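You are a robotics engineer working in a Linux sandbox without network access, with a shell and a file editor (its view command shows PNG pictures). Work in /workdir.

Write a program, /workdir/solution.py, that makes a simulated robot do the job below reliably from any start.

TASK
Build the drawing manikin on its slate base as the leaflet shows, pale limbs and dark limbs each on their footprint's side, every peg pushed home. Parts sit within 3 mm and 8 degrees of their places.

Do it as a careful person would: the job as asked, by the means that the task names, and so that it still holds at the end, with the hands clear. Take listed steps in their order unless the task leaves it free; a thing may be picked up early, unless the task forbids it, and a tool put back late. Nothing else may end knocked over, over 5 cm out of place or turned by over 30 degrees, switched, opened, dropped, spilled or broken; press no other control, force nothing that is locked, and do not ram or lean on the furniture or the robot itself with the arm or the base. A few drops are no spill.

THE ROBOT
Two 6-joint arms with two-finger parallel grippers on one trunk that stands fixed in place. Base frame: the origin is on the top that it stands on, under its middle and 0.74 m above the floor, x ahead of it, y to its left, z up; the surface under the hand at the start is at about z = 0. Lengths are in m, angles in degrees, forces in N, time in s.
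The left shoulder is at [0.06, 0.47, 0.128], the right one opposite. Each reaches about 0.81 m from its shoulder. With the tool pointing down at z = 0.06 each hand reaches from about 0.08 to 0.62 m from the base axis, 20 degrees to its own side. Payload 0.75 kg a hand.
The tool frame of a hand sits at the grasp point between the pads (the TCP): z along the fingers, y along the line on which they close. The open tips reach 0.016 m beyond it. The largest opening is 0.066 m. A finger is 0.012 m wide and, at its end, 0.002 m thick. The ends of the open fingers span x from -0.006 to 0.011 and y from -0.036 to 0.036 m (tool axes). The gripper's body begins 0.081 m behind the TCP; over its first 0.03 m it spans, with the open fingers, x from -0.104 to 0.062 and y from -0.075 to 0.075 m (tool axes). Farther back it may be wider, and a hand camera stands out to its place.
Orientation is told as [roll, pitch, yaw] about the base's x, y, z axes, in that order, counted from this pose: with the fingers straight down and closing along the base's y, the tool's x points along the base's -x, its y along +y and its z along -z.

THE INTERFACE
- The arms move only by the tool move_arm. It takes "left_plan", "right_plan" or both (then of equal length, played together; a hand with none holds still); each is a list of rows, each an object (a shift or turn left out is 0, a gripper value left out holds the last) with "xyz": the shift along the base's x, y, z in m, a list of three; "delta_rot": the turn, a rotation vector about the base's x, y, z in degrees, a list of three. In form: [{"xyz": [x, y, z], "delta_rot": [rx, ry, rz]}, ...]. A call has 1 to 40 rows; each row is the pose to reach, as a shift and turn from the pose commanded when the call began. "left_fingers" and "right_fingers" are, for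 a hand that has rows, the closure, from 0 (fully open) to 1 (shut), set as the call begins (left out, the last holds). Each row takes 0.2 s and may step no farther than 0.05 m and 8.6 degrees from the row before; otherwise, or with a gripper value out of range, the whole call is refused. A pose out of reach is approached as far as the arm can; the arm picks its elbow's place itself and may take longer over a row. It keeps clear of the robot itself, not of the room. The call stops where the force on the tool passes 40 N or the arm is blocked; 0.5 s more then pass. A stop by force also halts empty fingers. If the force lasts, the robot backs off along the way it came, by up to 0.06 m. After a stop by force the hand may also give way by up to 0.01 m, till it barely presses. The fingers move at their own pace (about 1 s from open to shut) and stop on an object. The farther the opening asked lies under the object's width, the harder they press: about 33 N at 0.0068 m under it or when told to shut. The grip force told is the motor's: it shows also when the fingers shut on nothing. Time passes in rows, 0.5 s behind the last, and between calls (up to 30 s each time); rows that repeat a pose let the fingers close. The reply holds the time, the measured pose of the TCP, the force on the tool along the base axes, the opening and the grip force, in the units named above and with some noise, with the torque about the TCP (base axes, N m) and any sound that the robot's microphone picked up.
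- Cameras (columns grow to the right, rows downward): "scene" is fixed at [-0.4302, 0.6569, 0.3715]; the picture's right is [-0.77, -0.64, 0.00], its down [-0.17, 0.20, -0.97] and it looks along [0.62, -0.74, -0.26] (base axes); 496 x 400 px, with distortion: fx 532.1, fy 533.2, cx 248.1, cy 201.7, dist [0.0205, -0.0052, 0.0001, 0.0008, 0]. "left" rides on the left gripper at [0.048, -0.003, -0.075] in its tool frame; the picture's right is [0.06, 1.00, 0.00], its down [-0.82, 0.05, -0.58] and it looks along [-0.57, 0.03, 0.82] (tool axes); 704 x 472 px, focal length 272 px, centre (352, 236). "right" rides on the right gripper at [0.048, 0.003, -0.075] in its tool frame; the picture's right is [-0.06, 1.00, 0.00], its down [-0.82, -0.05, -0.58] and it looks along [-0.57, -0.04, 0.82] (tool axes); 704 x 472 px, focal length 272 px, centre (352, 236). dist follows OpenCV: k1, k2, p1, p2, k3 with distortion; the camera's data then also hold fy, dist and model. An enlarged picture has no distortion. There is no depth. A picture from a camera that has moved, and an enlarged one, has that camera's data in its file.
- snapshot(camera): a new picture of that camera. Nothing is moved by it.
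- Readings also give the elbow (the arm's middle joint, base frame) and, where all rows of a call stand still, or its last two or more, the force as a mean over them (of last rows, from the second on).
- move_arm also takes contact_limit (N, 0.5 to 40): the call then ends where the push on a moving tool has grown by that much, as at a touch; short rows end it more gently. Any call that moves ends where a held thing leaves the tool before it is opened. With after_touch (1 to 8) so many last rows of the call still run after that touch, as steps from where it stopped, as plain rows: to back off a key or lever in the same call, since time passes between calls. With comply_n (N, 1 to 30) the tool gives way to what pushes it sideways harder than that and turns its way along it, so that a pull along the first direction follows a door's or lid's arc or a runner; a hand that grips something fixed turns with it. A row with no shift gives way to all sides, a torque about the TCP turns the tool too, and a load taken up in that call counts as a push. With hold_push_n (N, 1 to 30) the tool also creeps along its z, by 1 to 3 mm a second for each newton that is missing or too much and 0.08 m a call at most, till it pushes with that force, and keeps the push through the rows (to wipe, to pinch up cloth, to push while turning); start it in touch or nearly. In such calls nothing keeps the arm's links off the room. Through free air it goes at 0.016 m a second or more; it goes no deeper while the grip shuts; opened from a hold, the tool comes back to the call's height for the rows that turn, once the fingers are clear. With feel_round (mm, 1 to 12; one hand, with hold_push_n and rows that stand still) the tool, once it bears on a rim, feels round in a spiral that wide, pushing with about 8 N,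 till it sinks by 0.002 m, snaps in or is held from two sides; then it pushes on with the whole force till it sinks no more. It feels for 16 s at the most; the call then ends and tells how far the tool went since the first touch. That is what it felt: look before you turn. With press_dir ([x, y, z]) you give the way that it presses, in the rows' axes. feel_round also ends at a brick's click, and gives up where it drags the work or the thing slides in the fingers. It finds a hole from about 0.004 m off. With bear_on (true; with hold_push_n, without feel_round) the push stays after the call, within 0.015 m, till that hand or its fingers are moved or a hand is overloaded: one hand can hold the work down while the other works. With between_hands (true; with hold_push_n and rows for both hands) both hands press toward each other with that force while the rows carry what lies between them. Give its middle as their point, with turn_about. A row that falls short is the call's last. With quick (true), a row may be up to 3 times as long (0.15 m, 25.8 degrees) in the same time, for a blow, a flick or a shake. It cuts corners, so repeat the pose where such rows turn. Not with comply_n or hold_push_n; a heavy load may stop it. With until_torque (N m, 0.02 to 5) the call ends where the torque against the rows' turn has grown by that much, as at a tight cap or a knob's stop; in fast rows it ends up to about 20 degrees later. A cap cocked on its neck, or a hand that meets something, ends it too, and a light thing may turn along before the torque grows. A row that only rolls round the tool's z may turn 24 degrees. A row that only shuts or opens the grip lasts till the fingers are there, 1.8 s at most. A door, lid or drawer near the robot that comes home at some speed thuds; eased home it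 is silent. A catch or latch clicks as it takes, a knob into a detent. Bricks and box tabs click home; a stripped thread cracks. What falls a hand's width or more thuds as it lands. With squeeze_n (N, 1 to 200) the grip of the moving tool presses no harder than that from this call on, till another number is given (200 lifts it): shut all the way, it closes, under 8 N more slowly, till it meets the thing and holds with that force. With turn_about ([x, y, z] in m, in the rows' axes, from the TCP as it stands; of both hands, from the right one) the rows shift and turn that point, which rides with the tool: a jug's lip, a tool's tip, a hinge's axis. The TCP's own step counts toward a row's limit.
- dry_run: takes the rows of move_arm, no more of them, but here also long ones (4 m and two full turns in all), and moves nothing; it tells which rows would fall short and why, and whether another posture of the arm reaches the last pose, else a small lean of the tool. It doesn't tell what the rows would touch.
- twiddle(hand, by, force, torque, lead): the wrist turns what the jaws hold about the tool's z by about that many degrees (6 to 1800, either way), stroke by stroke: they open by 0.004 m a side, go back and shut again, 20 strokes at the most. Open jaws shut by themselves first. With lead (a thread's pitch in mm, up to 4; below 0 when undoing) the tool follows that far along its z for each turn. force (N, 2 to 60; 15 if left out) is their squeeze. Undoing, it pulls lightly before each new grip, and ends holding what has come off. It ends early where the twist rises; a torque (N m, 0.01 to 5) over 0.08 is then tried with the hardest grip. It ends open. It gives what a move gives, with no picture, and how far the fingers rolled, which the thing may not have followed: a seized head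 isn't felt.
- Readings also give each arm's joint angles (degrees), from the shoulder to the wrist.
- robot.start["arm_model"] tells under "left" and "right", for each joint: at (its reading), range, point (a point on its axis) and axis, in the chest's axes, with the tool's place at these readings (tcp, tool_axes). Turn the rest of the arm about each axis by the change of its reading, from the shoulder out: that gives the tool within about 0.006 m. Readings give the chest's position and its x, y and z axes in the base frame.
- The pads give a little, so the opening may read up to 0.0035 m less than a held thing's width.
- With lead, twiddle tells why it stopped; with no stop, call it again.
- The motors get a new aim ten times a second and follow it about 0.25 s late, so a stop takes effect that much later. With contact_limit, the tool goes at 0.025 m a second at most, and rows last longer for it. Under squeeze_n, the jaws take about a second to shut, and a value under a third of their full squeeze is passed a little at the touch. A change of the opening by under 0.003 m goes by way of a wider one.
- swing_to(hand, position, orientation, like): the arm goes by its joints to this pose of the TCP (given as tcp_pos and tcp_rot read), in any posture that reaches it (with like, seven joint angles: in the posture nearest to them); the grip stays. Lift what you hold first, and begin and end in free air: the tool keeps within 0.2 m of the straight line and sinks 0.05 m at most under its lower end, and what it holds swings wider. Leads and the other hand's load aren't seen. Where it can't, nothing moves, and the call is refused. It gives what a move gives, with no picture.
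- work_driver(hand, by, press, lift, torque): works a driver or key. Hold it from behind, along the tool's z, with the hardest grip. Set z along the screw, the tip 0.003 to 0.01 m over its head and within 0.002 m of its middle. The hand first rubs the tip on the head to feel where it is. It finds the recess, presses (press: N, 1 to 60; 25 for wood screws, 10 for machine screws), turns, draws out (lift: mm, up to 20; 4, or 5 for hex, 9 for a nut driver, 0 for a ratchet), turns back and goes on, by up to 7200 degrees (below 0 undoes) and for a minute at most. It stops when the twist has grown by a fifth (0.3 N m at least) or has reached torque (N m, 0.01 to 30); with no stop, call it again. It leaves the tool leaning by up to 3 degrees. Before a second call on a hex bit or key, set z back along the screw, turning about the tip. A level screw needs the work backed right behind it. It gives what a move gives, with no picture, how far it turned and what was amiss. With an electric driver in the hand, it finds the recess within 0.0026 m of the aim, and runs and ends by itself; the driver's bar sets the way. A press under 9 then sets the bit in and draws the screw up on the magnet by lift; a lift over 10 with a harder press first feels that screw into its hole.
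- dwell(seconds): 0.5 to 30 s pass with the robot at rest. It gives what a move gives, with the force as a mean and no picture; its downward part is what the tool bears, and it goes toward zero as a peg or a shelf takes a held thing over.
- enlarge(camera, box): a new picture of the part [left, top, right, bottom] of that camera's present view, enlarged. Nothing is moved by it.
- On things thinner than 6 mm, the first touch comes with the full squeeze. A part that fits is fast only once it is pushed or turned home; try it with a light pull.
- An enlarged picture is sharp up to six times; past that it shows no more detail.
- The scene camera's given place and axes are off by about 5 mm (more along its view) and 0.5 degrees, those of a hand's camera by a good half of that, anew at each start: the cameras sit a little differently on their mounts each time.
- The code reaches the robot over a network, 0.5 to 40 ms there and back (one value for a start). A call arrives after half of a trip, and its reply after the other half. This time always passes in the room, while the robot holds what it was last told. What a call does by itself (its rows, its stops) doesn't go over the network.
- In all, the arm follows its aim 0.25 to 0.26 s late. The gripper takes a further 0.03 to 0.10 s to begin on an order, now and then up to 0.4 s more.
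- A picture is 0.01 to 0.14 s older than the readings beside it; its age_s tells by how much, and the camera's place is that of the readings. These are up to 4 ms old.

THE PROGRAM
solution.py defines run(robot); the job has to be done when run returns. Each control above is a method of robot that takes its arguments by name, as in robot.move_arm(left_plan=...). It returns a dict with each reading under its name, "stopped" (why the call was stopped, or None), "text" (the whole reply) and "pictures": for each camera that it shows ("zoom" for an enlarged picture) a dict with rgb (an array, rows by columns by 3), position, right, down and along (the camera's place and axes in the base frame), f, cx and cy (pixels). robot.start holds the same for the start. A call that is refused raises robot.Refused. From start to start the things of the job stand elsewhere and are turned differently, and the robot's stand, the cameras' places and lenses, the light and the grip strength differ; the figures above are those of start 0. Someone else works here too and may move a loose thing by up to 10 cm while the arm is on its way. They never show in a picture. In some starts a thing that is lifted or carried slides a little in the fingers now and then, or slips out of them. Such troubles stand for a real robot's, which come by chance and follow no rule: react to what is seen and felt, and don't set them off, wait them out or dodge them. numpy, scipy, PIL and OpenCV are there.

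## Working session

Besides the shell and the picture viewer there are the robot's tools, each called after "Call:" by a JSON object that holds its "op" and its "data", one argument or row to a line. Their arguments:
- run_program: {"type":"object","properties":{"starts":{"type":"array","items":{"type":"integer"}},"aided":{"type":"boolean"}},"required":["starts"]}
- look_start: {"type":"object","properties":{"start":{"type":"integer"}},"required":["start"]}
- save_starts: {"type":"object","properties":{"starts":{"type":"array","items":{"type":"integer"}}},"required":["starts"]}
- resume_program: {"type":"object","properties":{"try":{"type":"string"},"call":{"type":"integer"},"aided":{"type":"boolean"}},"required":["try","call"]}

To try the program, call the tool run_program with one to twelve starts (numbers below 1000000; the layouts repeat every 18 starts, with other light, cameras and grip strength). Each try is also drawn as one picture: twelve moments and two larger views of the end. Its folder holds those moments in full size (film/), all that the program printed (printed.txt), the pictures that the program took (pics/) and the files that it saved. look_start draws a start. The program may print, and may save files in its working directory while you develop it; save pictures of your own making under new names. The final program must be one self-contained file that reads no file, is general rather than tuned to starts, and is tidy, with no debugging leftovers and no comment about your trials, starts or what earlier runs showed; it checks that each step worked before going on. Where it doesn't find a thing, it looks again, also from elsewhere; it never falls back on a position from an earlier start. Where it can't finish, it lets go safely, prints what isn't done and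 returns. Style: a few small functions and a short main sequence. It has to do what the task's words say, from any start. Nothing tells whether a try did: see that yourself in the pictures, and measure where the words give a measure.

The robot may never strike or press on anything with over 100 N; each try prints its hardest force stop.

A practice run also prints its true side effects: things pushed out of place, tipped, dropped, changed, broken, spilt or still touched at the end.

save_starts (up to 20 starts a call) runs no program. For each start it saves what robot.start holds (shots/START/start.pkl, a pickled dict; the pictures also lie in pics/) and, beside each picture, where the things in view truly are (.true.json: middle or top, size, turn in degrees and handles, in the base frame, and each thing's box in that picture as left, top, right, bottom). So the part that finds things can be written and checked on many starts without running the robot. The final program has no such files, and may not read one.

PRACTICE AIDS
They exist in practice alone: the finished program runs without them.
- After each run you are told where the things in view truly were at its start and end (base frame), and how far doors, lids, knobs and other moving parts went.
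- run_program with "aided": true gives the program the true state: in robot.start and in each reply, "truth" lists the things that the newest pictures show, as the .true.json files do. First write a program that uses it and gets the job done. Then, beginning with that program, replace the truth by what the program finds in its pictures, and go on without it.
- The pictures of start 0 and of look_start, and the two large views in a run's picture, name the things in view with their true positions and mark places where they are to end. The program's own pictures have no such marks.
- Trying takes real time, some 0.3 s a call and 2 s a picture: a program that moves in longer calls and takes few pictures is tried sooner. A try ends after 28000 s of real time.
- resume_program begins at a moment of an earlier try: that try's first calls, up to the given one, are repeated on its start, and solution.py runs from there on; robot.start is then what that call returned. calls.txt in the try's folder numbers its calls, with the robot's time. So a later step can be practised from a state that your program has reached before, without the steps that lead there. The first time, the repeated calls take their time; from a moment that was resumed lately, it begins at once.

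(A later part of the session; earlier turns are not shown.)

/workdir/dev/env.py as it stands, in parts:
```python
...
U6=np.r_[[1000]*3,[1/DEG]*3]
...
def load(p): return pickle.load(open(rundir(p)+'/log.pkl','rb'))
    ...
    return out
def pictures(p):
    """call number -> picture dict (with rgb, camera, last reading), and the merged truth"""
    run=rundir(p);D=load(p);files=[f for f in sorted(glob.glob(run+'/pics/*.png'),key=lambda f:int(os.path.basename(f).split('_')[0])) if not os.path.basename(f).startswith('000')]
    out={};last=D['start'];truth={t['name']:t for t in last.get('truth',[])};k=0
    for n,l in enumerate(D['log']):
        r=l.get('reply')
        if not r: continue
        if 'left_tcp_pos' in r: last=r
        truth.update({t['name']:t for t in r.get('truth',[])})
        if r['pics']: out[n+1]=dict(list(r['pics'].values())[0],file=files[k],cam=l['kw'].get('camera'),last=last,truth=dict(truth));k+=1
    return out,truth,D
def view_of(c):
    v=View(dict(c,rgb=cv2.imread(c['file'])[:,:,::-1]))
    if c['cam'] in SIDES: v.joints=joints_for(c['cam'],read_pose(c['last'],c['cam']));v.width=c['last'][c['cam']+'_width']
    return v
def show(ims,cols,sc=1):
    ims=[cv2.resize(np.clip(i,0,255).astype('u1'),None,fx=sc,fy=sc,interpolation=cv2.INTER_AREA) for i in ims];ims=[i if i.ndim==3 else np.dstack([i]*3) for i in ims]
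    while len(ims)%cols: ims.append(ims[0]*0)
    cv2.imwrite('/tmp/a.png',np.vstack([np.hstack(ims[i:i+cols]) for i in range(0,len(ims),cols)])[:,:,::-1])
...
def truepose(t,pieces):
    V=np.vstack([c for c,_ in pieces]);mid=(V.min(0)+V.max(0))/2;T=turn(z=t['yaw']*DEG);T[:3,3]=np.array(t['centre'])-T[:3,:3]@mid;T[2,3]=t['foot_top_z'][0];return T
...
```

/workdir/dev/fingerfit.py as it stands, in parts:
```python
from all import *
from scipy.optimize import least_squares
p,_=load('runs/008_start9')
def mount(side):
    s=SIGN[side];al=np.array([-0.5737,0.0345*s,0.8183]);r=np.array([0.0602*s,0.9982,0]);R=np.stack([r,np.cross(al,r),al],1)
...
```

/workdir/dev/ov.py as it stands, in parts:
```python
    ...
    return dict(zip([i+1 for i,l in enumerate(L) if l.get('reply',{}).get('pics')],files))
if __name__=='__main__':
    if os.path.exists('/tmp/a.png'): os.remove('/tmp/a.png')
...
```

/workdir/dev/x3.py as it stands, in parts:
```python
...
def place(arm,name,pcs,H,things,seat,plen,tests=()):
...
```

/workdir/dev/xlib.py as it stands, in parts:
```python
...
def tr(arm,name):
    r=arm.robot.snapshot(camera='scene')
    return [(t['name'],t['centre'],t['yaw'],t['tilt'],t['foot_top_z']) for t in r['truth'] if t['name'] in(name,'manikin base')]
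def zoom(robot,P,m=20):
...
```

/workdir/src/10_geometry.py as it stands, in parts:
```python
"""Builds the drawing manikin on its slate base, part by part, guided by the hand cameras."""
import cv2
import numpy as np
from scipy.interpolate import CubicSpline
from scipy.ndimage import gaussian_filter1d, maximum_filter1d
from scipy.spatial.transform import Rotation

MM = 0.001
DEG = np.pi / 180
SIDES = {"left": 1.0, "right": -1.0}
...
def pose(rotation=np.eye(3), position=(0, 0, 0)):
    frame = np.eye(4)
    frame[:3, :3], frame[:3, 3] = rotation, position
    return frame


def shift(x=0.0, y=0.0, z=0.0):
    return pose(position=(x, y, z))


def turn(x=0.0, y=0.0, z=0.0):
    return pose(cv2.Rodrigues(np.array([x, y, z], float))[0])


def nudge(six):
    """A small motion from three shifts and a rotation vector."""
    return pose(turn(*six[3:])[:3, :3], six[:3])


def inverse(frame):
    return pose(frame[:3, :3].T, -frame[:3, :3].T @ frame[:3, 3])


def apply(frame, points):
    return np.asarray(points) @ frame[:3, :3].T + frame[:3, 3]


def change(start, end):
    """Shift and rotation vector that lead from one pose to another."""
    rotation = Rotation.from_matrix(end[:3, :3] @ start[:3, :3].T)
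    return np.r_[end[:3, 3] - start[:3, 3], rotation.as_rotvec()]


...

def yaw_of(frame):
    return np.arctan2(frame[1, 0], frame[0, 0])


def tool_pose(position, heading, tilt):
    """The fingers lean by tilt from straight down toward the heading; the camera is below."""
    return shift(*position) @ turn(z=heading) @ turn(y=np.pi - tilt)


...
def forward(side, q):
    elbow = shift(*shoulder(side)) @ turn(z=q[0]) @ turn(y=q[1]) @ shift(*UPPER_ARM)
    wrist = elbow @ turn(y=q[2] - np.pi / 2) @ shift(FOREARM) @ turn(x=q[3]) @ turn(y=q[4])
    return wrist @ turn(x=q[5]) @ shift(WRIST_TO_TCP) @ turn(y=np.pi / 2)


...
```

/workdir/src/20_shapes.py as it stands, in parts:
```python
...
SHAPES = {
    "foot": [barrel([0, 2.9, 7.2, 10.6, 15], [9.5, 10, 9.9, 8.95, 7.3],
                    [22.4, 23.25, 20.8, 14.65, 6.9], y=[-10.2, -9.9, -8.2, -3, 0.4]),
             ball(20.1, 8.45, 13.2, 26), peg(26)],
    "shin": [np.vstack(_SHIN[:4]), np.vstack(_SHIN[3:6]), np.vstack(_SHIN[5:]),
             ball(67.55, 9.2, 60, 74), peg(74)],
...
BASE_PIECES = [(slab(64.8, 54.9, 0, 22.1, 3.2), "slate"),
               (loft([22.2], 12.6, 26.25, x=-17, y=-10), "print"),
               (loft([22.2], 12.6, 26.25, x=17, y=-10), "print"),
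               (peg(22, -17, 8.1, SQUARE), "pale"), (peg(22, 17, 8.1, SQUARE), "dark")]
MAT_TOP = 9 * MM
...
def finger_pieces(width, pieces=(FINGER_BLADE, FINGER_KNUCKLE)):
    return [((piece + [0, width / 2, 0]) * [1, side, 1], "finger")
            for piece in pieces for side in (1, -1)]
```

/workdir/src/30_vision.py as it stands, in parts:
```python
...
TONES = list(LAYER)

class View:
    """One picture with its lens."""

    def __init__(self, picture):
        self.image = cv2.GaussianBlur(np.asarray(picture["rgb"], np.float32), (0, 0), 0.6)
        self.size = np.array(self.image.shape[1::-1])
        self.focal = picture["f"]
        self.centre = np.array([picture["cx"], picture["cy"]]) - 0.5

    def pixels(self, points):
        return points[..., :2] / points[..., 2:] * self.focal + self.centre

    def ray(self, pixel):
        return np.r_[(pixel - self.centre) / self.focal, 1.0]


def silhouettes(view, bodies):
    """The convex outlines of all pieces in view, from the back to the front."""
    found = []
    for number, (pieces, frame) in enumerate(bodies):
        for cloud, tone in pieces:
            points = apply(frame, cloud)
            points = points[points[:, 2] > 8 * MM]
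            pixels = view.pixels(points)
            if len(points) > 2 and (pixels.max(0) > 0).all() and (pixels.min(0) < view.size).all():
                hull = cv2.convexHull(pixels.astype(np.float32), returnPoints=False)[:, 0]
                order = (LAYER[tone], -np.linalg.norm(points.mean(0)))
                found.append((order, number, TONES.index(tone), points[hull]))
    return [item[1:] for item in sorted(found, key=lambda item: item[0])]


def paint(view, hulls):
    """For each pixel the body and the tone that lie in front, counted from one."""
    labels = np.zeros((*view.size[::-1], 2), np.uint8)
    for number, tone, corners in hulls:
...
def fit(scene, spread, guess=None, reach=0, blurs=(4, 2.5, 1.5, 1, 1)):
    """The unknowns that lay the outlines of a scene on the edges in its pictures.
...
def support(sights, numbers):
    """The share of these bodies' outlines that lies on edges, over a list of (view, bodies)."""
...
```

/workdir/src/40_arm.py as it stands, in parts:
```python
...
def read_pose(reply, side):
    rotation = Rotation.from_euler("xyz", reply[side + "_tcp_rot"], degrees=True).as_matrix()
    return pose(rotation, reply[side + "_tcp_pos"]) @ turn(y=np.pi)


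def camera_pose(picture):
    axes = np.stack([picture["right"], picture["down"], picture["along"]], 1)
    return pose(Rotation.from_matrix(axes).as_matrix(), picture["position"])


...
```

```bash
cd /workdir && python3 - <<'E'
s=open('src/10_geometry.py').read()
s=s.replace('''from scipy.spatial.transform''','''from scipy.optimize import least_squares
from scipy.spatial import ConvexHull
from scipy.spatial.transform''')
s=s.replace('''def yaw_of(frame):''','''def about(point, motion):
    """A motion whose turn goes round a point instead of round the origin."""
    return shift(*point) @ motion @ shift(*-np.asarray(point))


def yaw_of(frame):''')
s=s.replace('''def tool_pose(''','''def levelled(frame, height):
    return shift(*frame[:2, 3], height) @ turn(z=yaw_of(frame))


def tool_pose(''')
open('src/10_geometry.py','w').write(s)
E
cat > src/25_kit.py <<'E'
# ---------------------------------------------------------------- the parts and their places

# The leaflet's order: each kind with the place of its socket on the dark side (x, z in mm).
LEAFLET = [("foot", 17, 22), ("shin", 17, 48), ("thigh", 17, 122), ("pelvis", 0, 200),
           ("chest", 0, 250), ("neck", 0, 312), ("head", 0, 330), ("upper arm", 43, 290),
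           ("forearm", 97, 305.5), ("hand", 97, 361.5)]
ROUND_KINDS = ("shin", "thigh", "neck", "head", "forearm")


class Part:
    """One part: its shape, its place on the base, and where it was last seen lying loose."""

    def __init__(self, kind, tone, place):
        self.kind, self.tone, self.place = kind, tone, place
        self.name = f"{tone} {kind}" if place[0, 3] else kind
        self.pieces = [(cloud, tone) for cloud in SHAPES[kind]]
        self.coarse = [cloud if len(cloud) < 50 else cloud[::3] for cloud in SHAPES[kind]]
        self.cloud = np.vstack(self.coarse)
        volumes = [ConvexHull(cloud).volume for cloud in self.coarse]
        self.middle = np.average([cloud.mean(0) for cloud in self.coarse], 0, volumes)
        self.round = kind in ROUND_KINDS
        self.peg_length = {"foot": 8, "upper arm": 15.3}.get(kind, 10.5) * MM
        self.pose, self.home = None, False

    def alike(self, step=15 * DEG):
        """The turns about its axis after which it looks the same."""
        if not self.round:
            step = np.pi if self.kind in ("pelvis", "chest") else 2 * np.pi
        return [turn(z=angle) for angle in np.arange(0, 2 * np.pi - 1e-6, step)]

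    def lying(self):
        """The ways in which it can lie on a level surface at height zero."""
        faces = ConvexHull(self.cloud).equations
        down, depth = faces[:, :3], -faces @ np.r_[self.middle, 1]
        ways, known = [], [np.array([0, 0, -1.0])]
        for i in np.argsort(depth):
            steady = depth[i] <= depth[down @ down[i] > np.cos(25 * DEG)].min()
            if steady and (np.array(known) @ down[i]).max() < np.cos(25 * DEG):
                known += [apply(twist, down[i]) for twist in self.alike()]
                tipped = Rotation.align_vectors([0, 0, -1], down[i])[0].as_matrix()
                ways.append(pose(tipped, (0, 0, -faces[i, 3])))
        return ways


def kit():
    parts = []
    for kind, x, z in LEAFLET:
        outward = np.pi if kind in ("upper arm", "hand") else 0
        parts.append(Part(kind, "pale", shift(-x * MM, 0, z * MM) @ turn(z=outward)))
        if x:
            parts.append(Part(kind, "dark", shift(x * MM, 0, z * MM)))
    return parts


E
cat > src/35_finding.py <<'E'
# ---------------------------------------------------------------- finding things by their wood

def white_of(view):
    """The colour of the table top, which fills most of a view from above."""
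    logs = np.log(view.image + 6).reshape(-1, 3)
    logs = logs[view.image.reshape(-1, 3).max(1) < 248]
    return np.median(logs[logs.mean(1) > np.percentile(logs.mean(1), 75)], 0)


def wood_map(view):
    """For each pixel 0, or 1 if it has the colour of pale wood, or 2 if that of dark wood."""
    red, green, blue = np.moveaxis(np.log(view.image + 6) - view.white, 2, 0)
    wood = (red - blue > 0.14) & (red - green > 0.25 * (red - blue))
    wood &= (green - blue > 0.3 * (red - green) - 0.12) & (view.image[..., 0] > 12)
    wood = cv2.morphologyEx(wood.astype(np.uint8), cv2.MORPH_OPEN, np.ones((3, 3)))
    return wood * np.where(red - green > 0.53 * (red - blue), 2, 1)


class Blob:
    """A connected patch of wood colour."""

    def __init__(self, view, contour, tones):
        self.view = view
        self.corner, size = np.reshape(cv2.boundingRect(contour), (2, 2))
        self.mask = cv2.fillPoly(np.zeros(size[::-1], np.uint8), [contour - self.corner], 1) > 0
        pixels = np.argwhere(self.mask)[:, ::-1] + self.corner
        self.area, self.centre = len(pixels), pixels.mean(0)
        counts = np.bincount(tones[pixels[:, 1], pixels[:, 0]], minlength=3)
        self.tone = "dark" if counts[2] > counts[1] else "pale"


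def blobs_in(view, known=()):
    """The patches of wood in a view, leaving out the known things."""
    tones = wood_map(view) * ~view.covered(known)
    contours = cv2.findContours((tones > 0).astype(np.uint8), cv2.RETR_EXTERNAL,
                                cv2.CHAIN_APPROX_SIMPLE)[0]
    blobs = [Blob(view, contour, tones) for contour in contours if cv2.contourArea(contour) > 40]
    return [blob for blob in blobs if view.direction(blob.centre)[2] < -0.4]


def guess_base(view):
    """Poses of the base at which a pale and a dark patch would be its two footprints."""
    blobs, poses = blobs_in(view), []
    for pale, dark in ((a, b) for a in blobs for b in blobs if (a.tone, b.tone) == ("pale", "dark")):
        a, b = (view.on_level(blob.centre, 22 * MM) for blob in (pale, dark))
        if 22 * MM < np.linalg.norm(b - a) < 52 * MM and 0.55 < pale.area / dark.area < 1.8:
            yaw = np.arctan2(*(b - a)[1::-1])
            poses.append(shift(*(a + b)[:2] / 2) @ turn(z=yaw) @ shift(y=10 * MM))
    return poses


def fit_thing(views, pieces, frame, spread, reach, known=()):
    """The pose near frame that suits the views best, and the share of the outline found there.

    The spread holds three shifts in mm and three turns in degrees.
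    """
    middle = apply(frame, np.vstack([cloud for cloud, _ in pieces]).mean(0))

    def scene(six):
        thing = (pieces, about(middle, nudge(six)) @ frame)
        return [(view, view.bodies([thing, *known])) for view in views]

    six = fit(scene, np.multiply(spread, MM_DEG), reach=reach)
    return about(middle, nudge(six)) @ frame, support(scene(six), [0])


def see_base(view):
    """The pose of the bare base, or None."""
    fits = [fit_thing([view], BASE_PIECES, guess, (12, 12, 15, 4, 4, 4), 20)
            for guess in guess_base(view)]
    frame, share = max(fits, key=lambda item: item[1], default=(None, 0))
    return frame if share > 0.55 else None


def overlap(blob, part, frame):
    """Slides a part at its height onto a patch: how well it covers the patch, and its pose."""
    view = blob.view
    frame = frame.copy()
    middle = apply(frame, part.middle)
    frame[:3, 3] += view.on_level(blob.centre, middle[2]) - middle
    seen = inverse(view.camera) @ frame
    hulls = [cv2.convexHull(view.pixels(apply(seen, cloud)).astype(np.float32))[:, 0]
             for cloud in part.coarse]
    origin = np.floor(np.vstack(hulls).min(0))
    shape = np.zeros((np.vstack(hulls).max(0) - origin + 2).astype(int)[::-1], np.uint8)
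    for hull in hulls:
        cv2.fillConvexPoly(shape, ((hull - origin) * 16).astype(np.int32), 1, shift=4)
    pixels = np.argwhere(shape)[:, ::-1]
    centre = pixels.mean(0)
    x, y = np.round(pixels - centre + blob.centre - blob.corner).astype(int).T
    inside = (x >= 0) & (y >= 0) & (x < blob.mask.shape[1]) & (y < blob.mask.shape[0])
    common = blob.mask[y[inside], x[inside]].sum()
    frame[:3, 3] += view.on_level(blob.centre, middle[2]) - view.on_level(centre + origin, middle[2])
    return common / (blob.area + len(pixels) - common), frame


def guess_part(blobs, part, rests):
    """For each patch that the part might be, how well it fits at best, and in which pose."""
    guesses = []
    for blob in (blob for blob in blobs if blob.tone == part.tone):
        for rest in rests:
            spins = np.arange(0, 360, 360 if part.round and rest[2, 2] > 0.99 else 15) * DEG
            tried = [overlap(blob, part, turn(z=spin) @ rest) for spin in spins[::3]]
            if max(score for score, _ in tried) > 0.4:
                tried = [overlap(blob, part, turn(z=spin) @ rest) for spin in spins]
                scores = np.array([score for score, _ in tried])
                best = scores >= np.maximum(0.55, maximum_filter1d(scores, 9, mode="wrap"))
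                guesses += [tried[i] for i in np.flatnonzero(best)]
    return [frame for _, frame in sorted(guesses, key=lambda item: -item[0])]


E
python3 - <<'E'
s=open('/workdir/src/30_vision.py').read()
a=s.index('class View:');b=s.index('def silhouettes')
s=s[:a]+'''class View:
    """A picture from a hand, with its lens, the camera's pose and the fingers before it."""

    def __init__(self, picture, camera=None, fingers=None, white=None):
        self.image = cv2.GaussianBlur(np.asarray(picture["rgb"], np.float32), (0, 0), 0.6)
        self.size = np.array(self.image.shape[1::-1])
        self.focal = picture["f"]
        self.centre = np.array([picture["cx"], picture["cy"]]) - 0.5
        self.camera, self.fingers, self.white = camera, fingers, white

    def pixels(self, points):
        return points[..., :2] / points[..., 2:] * self.focal + self.centre

    def direction(self, pixel):
        ray = self.camera[:3, :3] @ np.append((pixel - self.centre) / self.focal, 1.0)
        return ray / np.linalg.norm(ray)

    def on_level(self, pixel, height):
        """The point at this height that shows in the pixel."""
        ray = self.direction(pixel)
        return self.camera[:3, 3] + ray * (height - self.camera[2, 3]) / ray[2]

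    def bodies(self, things):
        """Things of the room, each its pieces and pose, as bodies; the fingers come last."""
        room = inverse(self.camera)
        return [(pieces, room @ frame) for pieces, frame in things] + [self.fingers]

    def covered(self, things):
        """Where the fingers or the wood of these things show, with some margin."""
        tones = paint(self, silhouettes(self, self.bodies(things)))[..., 1]
        return cv2.dilate(tones, np.ones((5, 5))) > TONES.index("slate") + 1


'''+s[b:]
open('/workdir/src/30_vision.py','w').write(s)
s=open('/workdir/src/10_geometry.py').read()
s=s.replace('SIDES =','MM_DEG = np.repeat([MM, DEG], 3)\nSIDES =')
open('/workdir/src/10_geometry.py','w').write(s)
E
cat > dev/t_find.py <<'E'
exec(open('/workdir/dev/env.py').read())
import time
def prep(r):
    P,T,D=pictures(r);out={}
    for side in SIDES:
        C=[c for c in P.values() if c['cam']==side];V=[view_of(c) for c in C]
        M0=inverse(read_pose(D['start'],side))@camera_pose(D['start']['pictures'][side])
        sc=lambda x:[(v,[(finger_pieces(v.width),inverse(M0@nudge(x)))]) for v in V[:2]]
        x=fit(sc,np.array([3,3,3,.4,.4,.4])*MM_DEG,reach=24);M=M0@nudge(x);S=[]
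        for v in V:
            v.camera=forward(side,v.joints)@M;v.fingers=(finger_pieces(v.width),inverse(M));v.white=white_of(V[0])
            B=see_base(v)
            if B is not None: S.append((v.joints,M@inverse(v.camera)@B))
        out[side]=(V,M,S);print(r[-2:],side,x*U6,'%.2f'%support(sc(x),[0]),len(S))
    def res(x):
        B=shift(*x[12:14])@turn(z=x[14]);e=[x[:12]/(3*DEG)]
        for i,side in enumerate(SIDES): e+=[change(B,forward(side,q+x[6*i:6*i+6])@s)/MM_DEG/[1.5,1.5,1.5,.6,.6,.3] for q,s in out[side][2]]
        return np.concatenate(e)
    f=least_squares(res,np.r_[np.zeros(12),.17,0,-1.5],loss='soft_l1');x=f.x
    print(x[:12]/DEG,x[12:14]*1000-np.array(T['manikin base']['centre'][:2])*1000,x[14]/DEG-T['manikin base']['yaw'],np.abs(f.fun[12:]).max())
    for i,side in enumerate(SIDES):
        for v in out[side][0]: v.camera=forward(side,v.joints+x[6*i:6*i+6])@out[side][1]
    return {s:o[0] for s,o in out.items()},T,shift(*x[12:14])@turn(z=x[14])
if __name__=='__main__':
    ims=[];cams={}
    for r in sorted(glob.glob('runs/015*')):
        V,T,B=prep(r);cams[r]=({s:[(v.camera,v.fingers,v.white) for v in V[s]] for s in V},B)
        X,Y=np.meshgrid(np.arange(.55,-.15,-.002),np.arange(.55,-.55,-.002),indexing='ij');G=np.dstack([X,Y,0*X]);st=[]
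        for v in V['left']+V['right']:
            p=apply(inverse(v.camera),G);u=v.pixels(p).astype('f4');im=v.image.copy();im[cv2.dilate(v.covered([]).astype('u1'),np.ones((25,25)))>0]=np.nan;im[380:]=np.nan
            w=cv2.remap(im,u,None,1,borderValue=[np.nan]*3);w[p[...,2]<0]=np.nan;st.append(w)
        im=np.nan_to_num(np.nanmedian(st,0));im[25::50,::3]=(255,0,0);im[::3,25::50]=(255,0,0);ims.append(im)
    pickle.dump(cams,open('dev/cams15.pkl','wb'));show(ims,3,.95)
E
time python3 dev/t_find.py 2>&1 | grep -v -i -e warn -e nanmed
```

```text
18 left [-0.14 -0.96 -2.72 -0.02  0.33  0.16] 0.91 6
18 right [-1.05 -2.32 -2.52  0.1  -0.37  0.67] 0.90 5
[ 2.57 -1.15  0.84 -4.58  1.42  0.91 -0.92  0.28 -1.21  4.19  0.65 -0.54] [1.11 2.77] 0.4766106756904094 1.1863535052487422
20 left [ 0.45  1.82  3.19 -0.06  0.27  0.07] 0.90 6
20 right [ 2.12  0.79  1.95  0.18 -0.38  0.25] 0.89 6
[ 0.94 -1.04  0.69 -2.93 -0.47  2.12  1.32  0.9  -1.21 -2.48 -1.23 -2.1 ] [1.52 1.08] 0.9495036827333081 1.272284054826045
22 left [ 2.99  0.88  1.34 -0.14  0.26  0.33] 0.89 6
22 right [-1.87 -0.38  5.96 -0.07 -0.38 -0.13] 0.88 6
[ 0.21 -0.33  0.55 -0.72 -1.78 -3.15 -1.02  0.76 -0.96  2.53  0.64 -3.36] [4.06 1.76] 0.39741226972950017 1.0425698306480065
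23 left [-0.48  1.93 -6.58  0.25 -0.08 -0.14] 0.89 6
23 right [-0.58  2.54  5.19  0.07 -0.66  0.19] 0.86 5
[ 0.56 -0.51 -0.12 -3.02  0.77  1.78 -1.   -0.71  0.19  2.14  2.98 -2.95] [-6.09 -1.36] -0.809445753168859 1.2539457527096138
25 left [ 0.98 -0.51 -5.48  0.37  0.04 -0.01] 0.89 6
25 right [-2.67 -2.91  3.82  0.   -0.27 -0.  ] 0.90 6
[ 0.34  0.39 -1.04 -0.79 -0.32 -0.29  1.89  1.67 -1.45 -6.18 -1.64 -3.75] [ 6.15 -0.1 ] -0.04659268785277959 1.4572350070436784
26 left [-2.35  1.42  5.59  0.3   0.2  -0.27] 0.89 6
26 right [-0.71 -1.82  2.29 -0.11 -0.23  0.3 ] 0.91 6
[-0.67  0.63 -1.11  2.15  0.65  0.65 -0.31  0.38 -0.13  0.68  0.61 -1.42] [-0.67  0.87] -0.31524754947305667 1.6539193779309471
28 left [-0.68  2.66 -4.42  0.25  0.55 -0.4 ] 0.90 5
28 right [-1.02 -1.9   2.53  0.35 -0.35 -0.12] 0.91 6
[ 0.46 -0.15 -0.63 -1.15  2.5   0.98 -0.27  0.08 -0.19  1.11  1.46 -0.68] [-5.13 -0.79] 0.6574024716827154 0.8585160642504142
31 left [ 1.07 -1.22 -4.4  -0.04  0.1  -0.05] 0.87 6
31 right [ 1.76 -4.88  1.68  0.03 -0.29  0.4 ] 0.91 6
[-0.35  1.36 -1.23  1.94  0.08 -0.62  1.72  1.75 -2.12 -5.47 -0.29 -2.32] [ 3.9  -1.52] 0.1762423876521808 1.8152459214658088
real	0m37.173s
user	0m48.402s
sys	0m1.154s
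```

View /tmp/a.png

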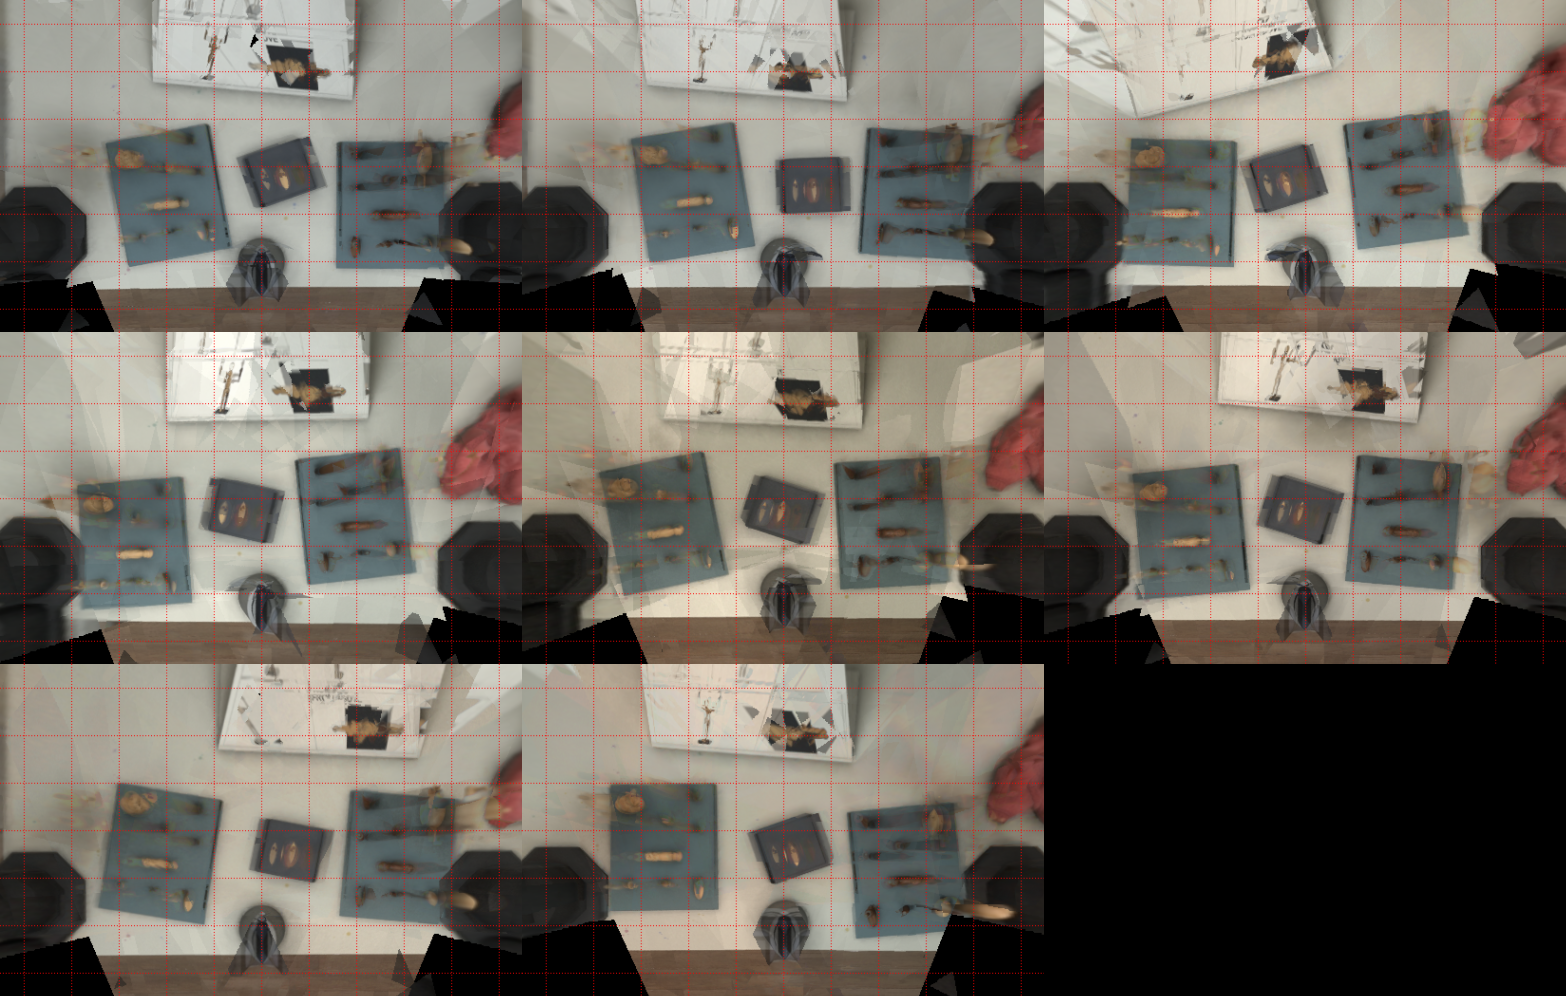

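```bash
cd /workdir
cat >> src/35_finding.py <<'E'
def wood_share(views, part, frame):
    """The share of a part's silhouette, in this pose, that has the colour of its wood."""
    found = total = 0
    for view in views:
        shows = paint(view, silhouettes(view, view.bodies([(part.pieces, frame)])))[..., 0] == 1
        found += np.count_nonzero(view.wood[shows])
        total += np.count_nonzero(shows)
    return found / (total + 10)


def see_part(views, blobs, part, rests, spread, known):
    """The best pose of a part over several views, and how well the pictures bear it out."""
    tried, best = [], (None, 0)
    for guess in guess_part(blobs, part, rests):
        if len(tried) < 4 * len(rests) and all(part.apart(guess, t) > 10 * MM for t in tried):
            tried.append(guess)
            frame, share = fit_thing(views, part.pieces, guess, spread, 10, known)
            share *= wood_share(views, part, frame)
            best = max(best, (frame, share), key=lambda item: item[1])
    return best


E
python3 - <<'E'
s=open('/workdir/src/25_kit.py').read()
s=s.replace('''    def lying(self):''','''    def apart(self, one, other):
        """How far its points lie from each other in two poses, at most."""
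        points = self.cloud[::7] * ([0, 0, 1] if self.round else 1)
        return min(np.linalg.norm(apply(one @ twist, points) - apply(other, points), axis=1).max()
                   for twist in self.alike(2 * np.pi))

    def lying(self):''')
open('/workdir/src/25_kit.py','w').write(s)
s=open('/workdir/src/35_finding.py').read()
s=s.replace("tones = wood_map(view) *","tones = view.wood *")
open('/workdir/src/35_finding.py','w').write(s)
s=open('/workdir/src/30_vision.py').read()
s=s.replace('''    def pixels(self''','''    @cached_property
    def wood(self):
        return wood_map(self)

    def pixels(self''')
open('/workdir/src/30_vision.py','w').write(s)
s=open('/workdir/src/10_geometry.py').read()
s=s.replace('import cv2\n','from functools import cached_property\n\nimport cv2\n')
open('/workdir/src/10_geometry.py','w').write(s)
E
cat > dev/t_parts.py <<'E'
exec(open('/workdir/dev/env.py').read())
import time
cams=pickle.load(open('dev/cams15.pkl','rb'))
parts=kit()
for p in parts[::2]+parts[7:10:2]: print(p.name,[np.round(w[2],3).tolist() for w in p.lying()])
for r in sorted(cams)[int(sys.argv[1])::2]:
    P,T,D=pictures(r);B=cams[r][1];t0=time.time();out=[]
    for side in SIDES:
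        V=[view_of(c) for c in P.values() if c['cam']==side]
        for v,c in zip(V,cams[r][0][side]): v.camera,v.fingers,v.white=c
        V=[V[i] for i in(1,2,3)];known=[(BASE_PIECES,B)];blobs=[b for v in V for b in blobs_in(v,known)]
        for p in parts:
            n=('%s manikin %s'%(p.tone,p.kind)) if p.place[0,3] else 'manikin '+p.kind
            if n not in T: continue
            own=T[n]['centre'][1]*SIDES[side]>0
            bl=[b for b in blobs if b.view.on_level(b.centre,.03)[1]*SIDES[side]>0]
            f,sh=see_part(V,bl,p,[shift(z=MAT_TOP)],(4,4,3,.3,.3,8),known)
            e=p.apart(f,truepose(T[n],p.pieces))*1000 if f is not None else -1
            if own: out.append('%s %.2f %.0f'%(p.kind[:4],sh,e))
            elif sh>0.25: out.append('(FALSE %s %.2f)'%(p.name,sh))
    print(r[-2:],'%.0fs'%(time.time()-t0),' | '.join(out))
E
export OMP_NUM_THREADS=1; python3 dev/t_parts.py 0 > /tmp/o0 & python3 dev/t_parts.py 1 | tail -4; wait; cat /tmp/o0
```

```text
20 22s foot 0.73 2 | shin 0.75 2 | thig 0.71 3 | pelv 0.77 3 | neck 0.54 185 | uppe 0.78 5 | fore 0.69 4 | hand 0.65 4 | foot 0.69 3 | (FALSE pale shin 0.30) | shin 0.55 3 | thig 0.59 3 | (FALSE pelvis 0.42) | ches 0.85 5 | (FALSE pale upper arm 0.41) | uppe 0.71 3 | fore 0.45 4 | hand 0.25 146
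23 20s foot 0.61 6 | shin 0.78 4 | thig 0.77 5 | pelv 0.83 4 | neck 0.61 181 | (FALSE head 0.33) | uppe 0.76 5 | fore 0.70 5 | hand 0.63 5 | foot 0.54 8 | (FALSE pale shin 0.32) | shin 0.52 8 | (FALSE pale thigh 0.43) | thig 0.62 7 | (FALSE pelvis 0.34) | ches 0.82 10 | head 0.82 9 | (FALSE pale upper arm 0.33) | uppe 0.69 9 | fore 0.46 8 | hand 0.34 197
26 20s foot 0.72 4 | shin 0.82 2 | thig 0.82 2 | pelv 0.79 3 | neck 0.61 182 | (FALSE head 0.39) | uppe 0.83 2 | fore 0.78 1 | hand 0.72 2 | foot 0.65 3 | (FALSE pale shin 0.32) | shin 0.65 2 | (FALSE pale thigh 0.33) | thig 0.73 2 | (FALSE pelvis 0.43) | ches 0.84 1 | head 0.79 2 | uppe 0.76 3 | fore 0.63 3 | (FALSE pale hand 0.39) | hand 0.49 142
31 20s foot 0.70 4 | shin 0.76 5 | thig 0.78 5 | pelv 0.72 5 | neck 0.64 186 | uppe 0.82 5 | fore 0.74 5 | hand 0.68 5 | (FALSE pale foot 0.41) | foot 0.67 6 | (FALSE pale shin 0.39) | shin 0.62 5 | (FALSE pale thigh 0.30) | thig 0.68 6 | (FALSE pelvis 0.27) | ches 0.87 7 | (FALSE neck 0.29) | (FALSE pale upper arm 0.34) | uppe 0.75 5 | (FALSE pale forearm 0.29) | fore 0.51 6 | (FALSE pale hand 0.38) | hand 0.26 143
pale foot [[0.994, -0.094, -0.051, 0.009], [-0.994, -0.094, -0.051, 0.009], [-0.277, -0.591, 0.758, 0.007], [0.277, -0.591, 0.758, 0.007], [-0.0, 0.0, -1.0, 0.036], [0.365, 0.777, 0.513, 0.025], [-0.365, 0.777, 0.513, 0.025]]
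pale shin [[0.831, 0.556, 0.01, 0.01], [-0.0, 0.0, -1.0, 0.084]]
pale thigh [[0.981, -0.195, -0.008, 0.014], [-0.0, 0.0, -1.0, 0.088]]
pelvis [[-0.121, -0.988, -0.095, 0.019], [-0.0, 0.0, -1.0, 0.06]]
neck [[0.825, 0.551, -0.122, 0.01], [-0.0, 0.0, -1.0, 0.028]]
pale upper arm [[-0.046, -0.902, -0.43, 0.016], [-0.046, 0.902, -0.43, 0.016]]
pale forearm [[-0.555, 0.831, -0.039, 0.009], [0.394, -0.589, -0.706, 0.048], [-0.0, 0.0, -1.0, 0.066]]
pale hand [[-0.098, -0.985, -0.145, 0.008], [-0.098, 0.985, -0.145, 0.008], [-0.0, 0.0, -1.0, 0.038]]
chest [[-0.131, 0.99, -0.052, 0.021]]
head [[0.194, 0.975, 0.111, 0.013]]
18 23s foot 0.72 4 | shin 0.77 4 | thig 0.73 4 | pelv 0.87 5 | neck 0.52 4 | (FALSE head 0.36) | uppe 0.77 6 | fore 0.68 4 | hand 0.66 5 | foot 0.65 3 | (FALSE pale shin 0.33) | shin 0.57 4 | thig 0.61 4 | (FALSE pelvis 0.42) | ches 0.87 6 | head 0.68 3 | (FALSE pale upper arm 0.33) | uppe 0.70 3 | (FALSE pale forearm 0.27) | fore 0.47 78 | hand 0.21 147
22 21s foot 0.72 5 | shin 0.77 5 | thig 0.80 6 | pelv 0.77 4 | neck 0.59 185 | (FALSE head 0.33) | uppe 0.80 6 | fore 0.77 6 | hand 0.66 4 | foot 0.47 49 | (FALSE pale shin 0.41) | shin 0.58 5 | (FALSE pale thigh 0.38) | thig 0.67 6 | (FALSE pelvis 0.30) | ches 0.84 5 | head 0.80 4 | uppe 0.73 4 | fore 0.57 6 | hand 0.37 148
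25 20s foot 0.70 5 | shin 0.76 6 | thig 0.71 7 | pelv 0.84 7 | neck 0.60 188 | (FALSE head 0.30) | uppe 0.78 6 | fore 0.69 7 | hand 0.61 6 | foot 0.62 6 | (FALSE pale shin 0.33) | shin 0.65 7 | (FALSE pale thigh 0.28) | thig 0.73 8 | (FALSE pelvis 0.49) | ches 0.83 8 | head 0.81 6 | uppe 0.77 8 | fore 0.63 8 | hand 0.52 8
28 19s foot 0.67 7 | shin 0.76 6 | thig 0.73 6 | pelv 0.78 6 | neck 0.48 140 | uppe 0.77 7 | fore 0.68 6 | hand 0.59 8 | foot 0.71 5 | (FALSE pale shin 0.34) | shin 0.61 5 | thig 0.68 4 | (FALSE pelvis 0.47) | ches 0.85 5 | uppe 0.75 6 | (FALSE pale forearm 0.28) | fore 0.56 5 | hand 0.38 138
```

```bash
cd /workdir && cat > /tmp/t.py <<'E'
exec(open('/workdir/dev/env.py').read())
cams=pickle.load(open('dev/cams15.pkl','rb'));ims=[]
for r in sorted(cams)[::2]:
    P,T,D=pictures(r);V=[view_of(c) for c in P.values() if c['cam']=='right']
    for v,c in zip(V,cams[r][0]['right']): v.camera,v.fingers,v.white=c
    for v in V[1:4]:
        u=v.pixels(apply(inverse(v.camera),T['dark manikin hand']['centre']))
        f=lambda im:cv2.resize(cv2.getRectSubPix(im.astype('f4'),(100,100),tuple(u)),None,fx=2.5,fy=2.5,interpolation=0)
        ims+=[f(v.image)*1.6,f(v.wood*120)]
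show(ims,6)
E
python3 /tmp/t.py
```

```text
(no output)
```

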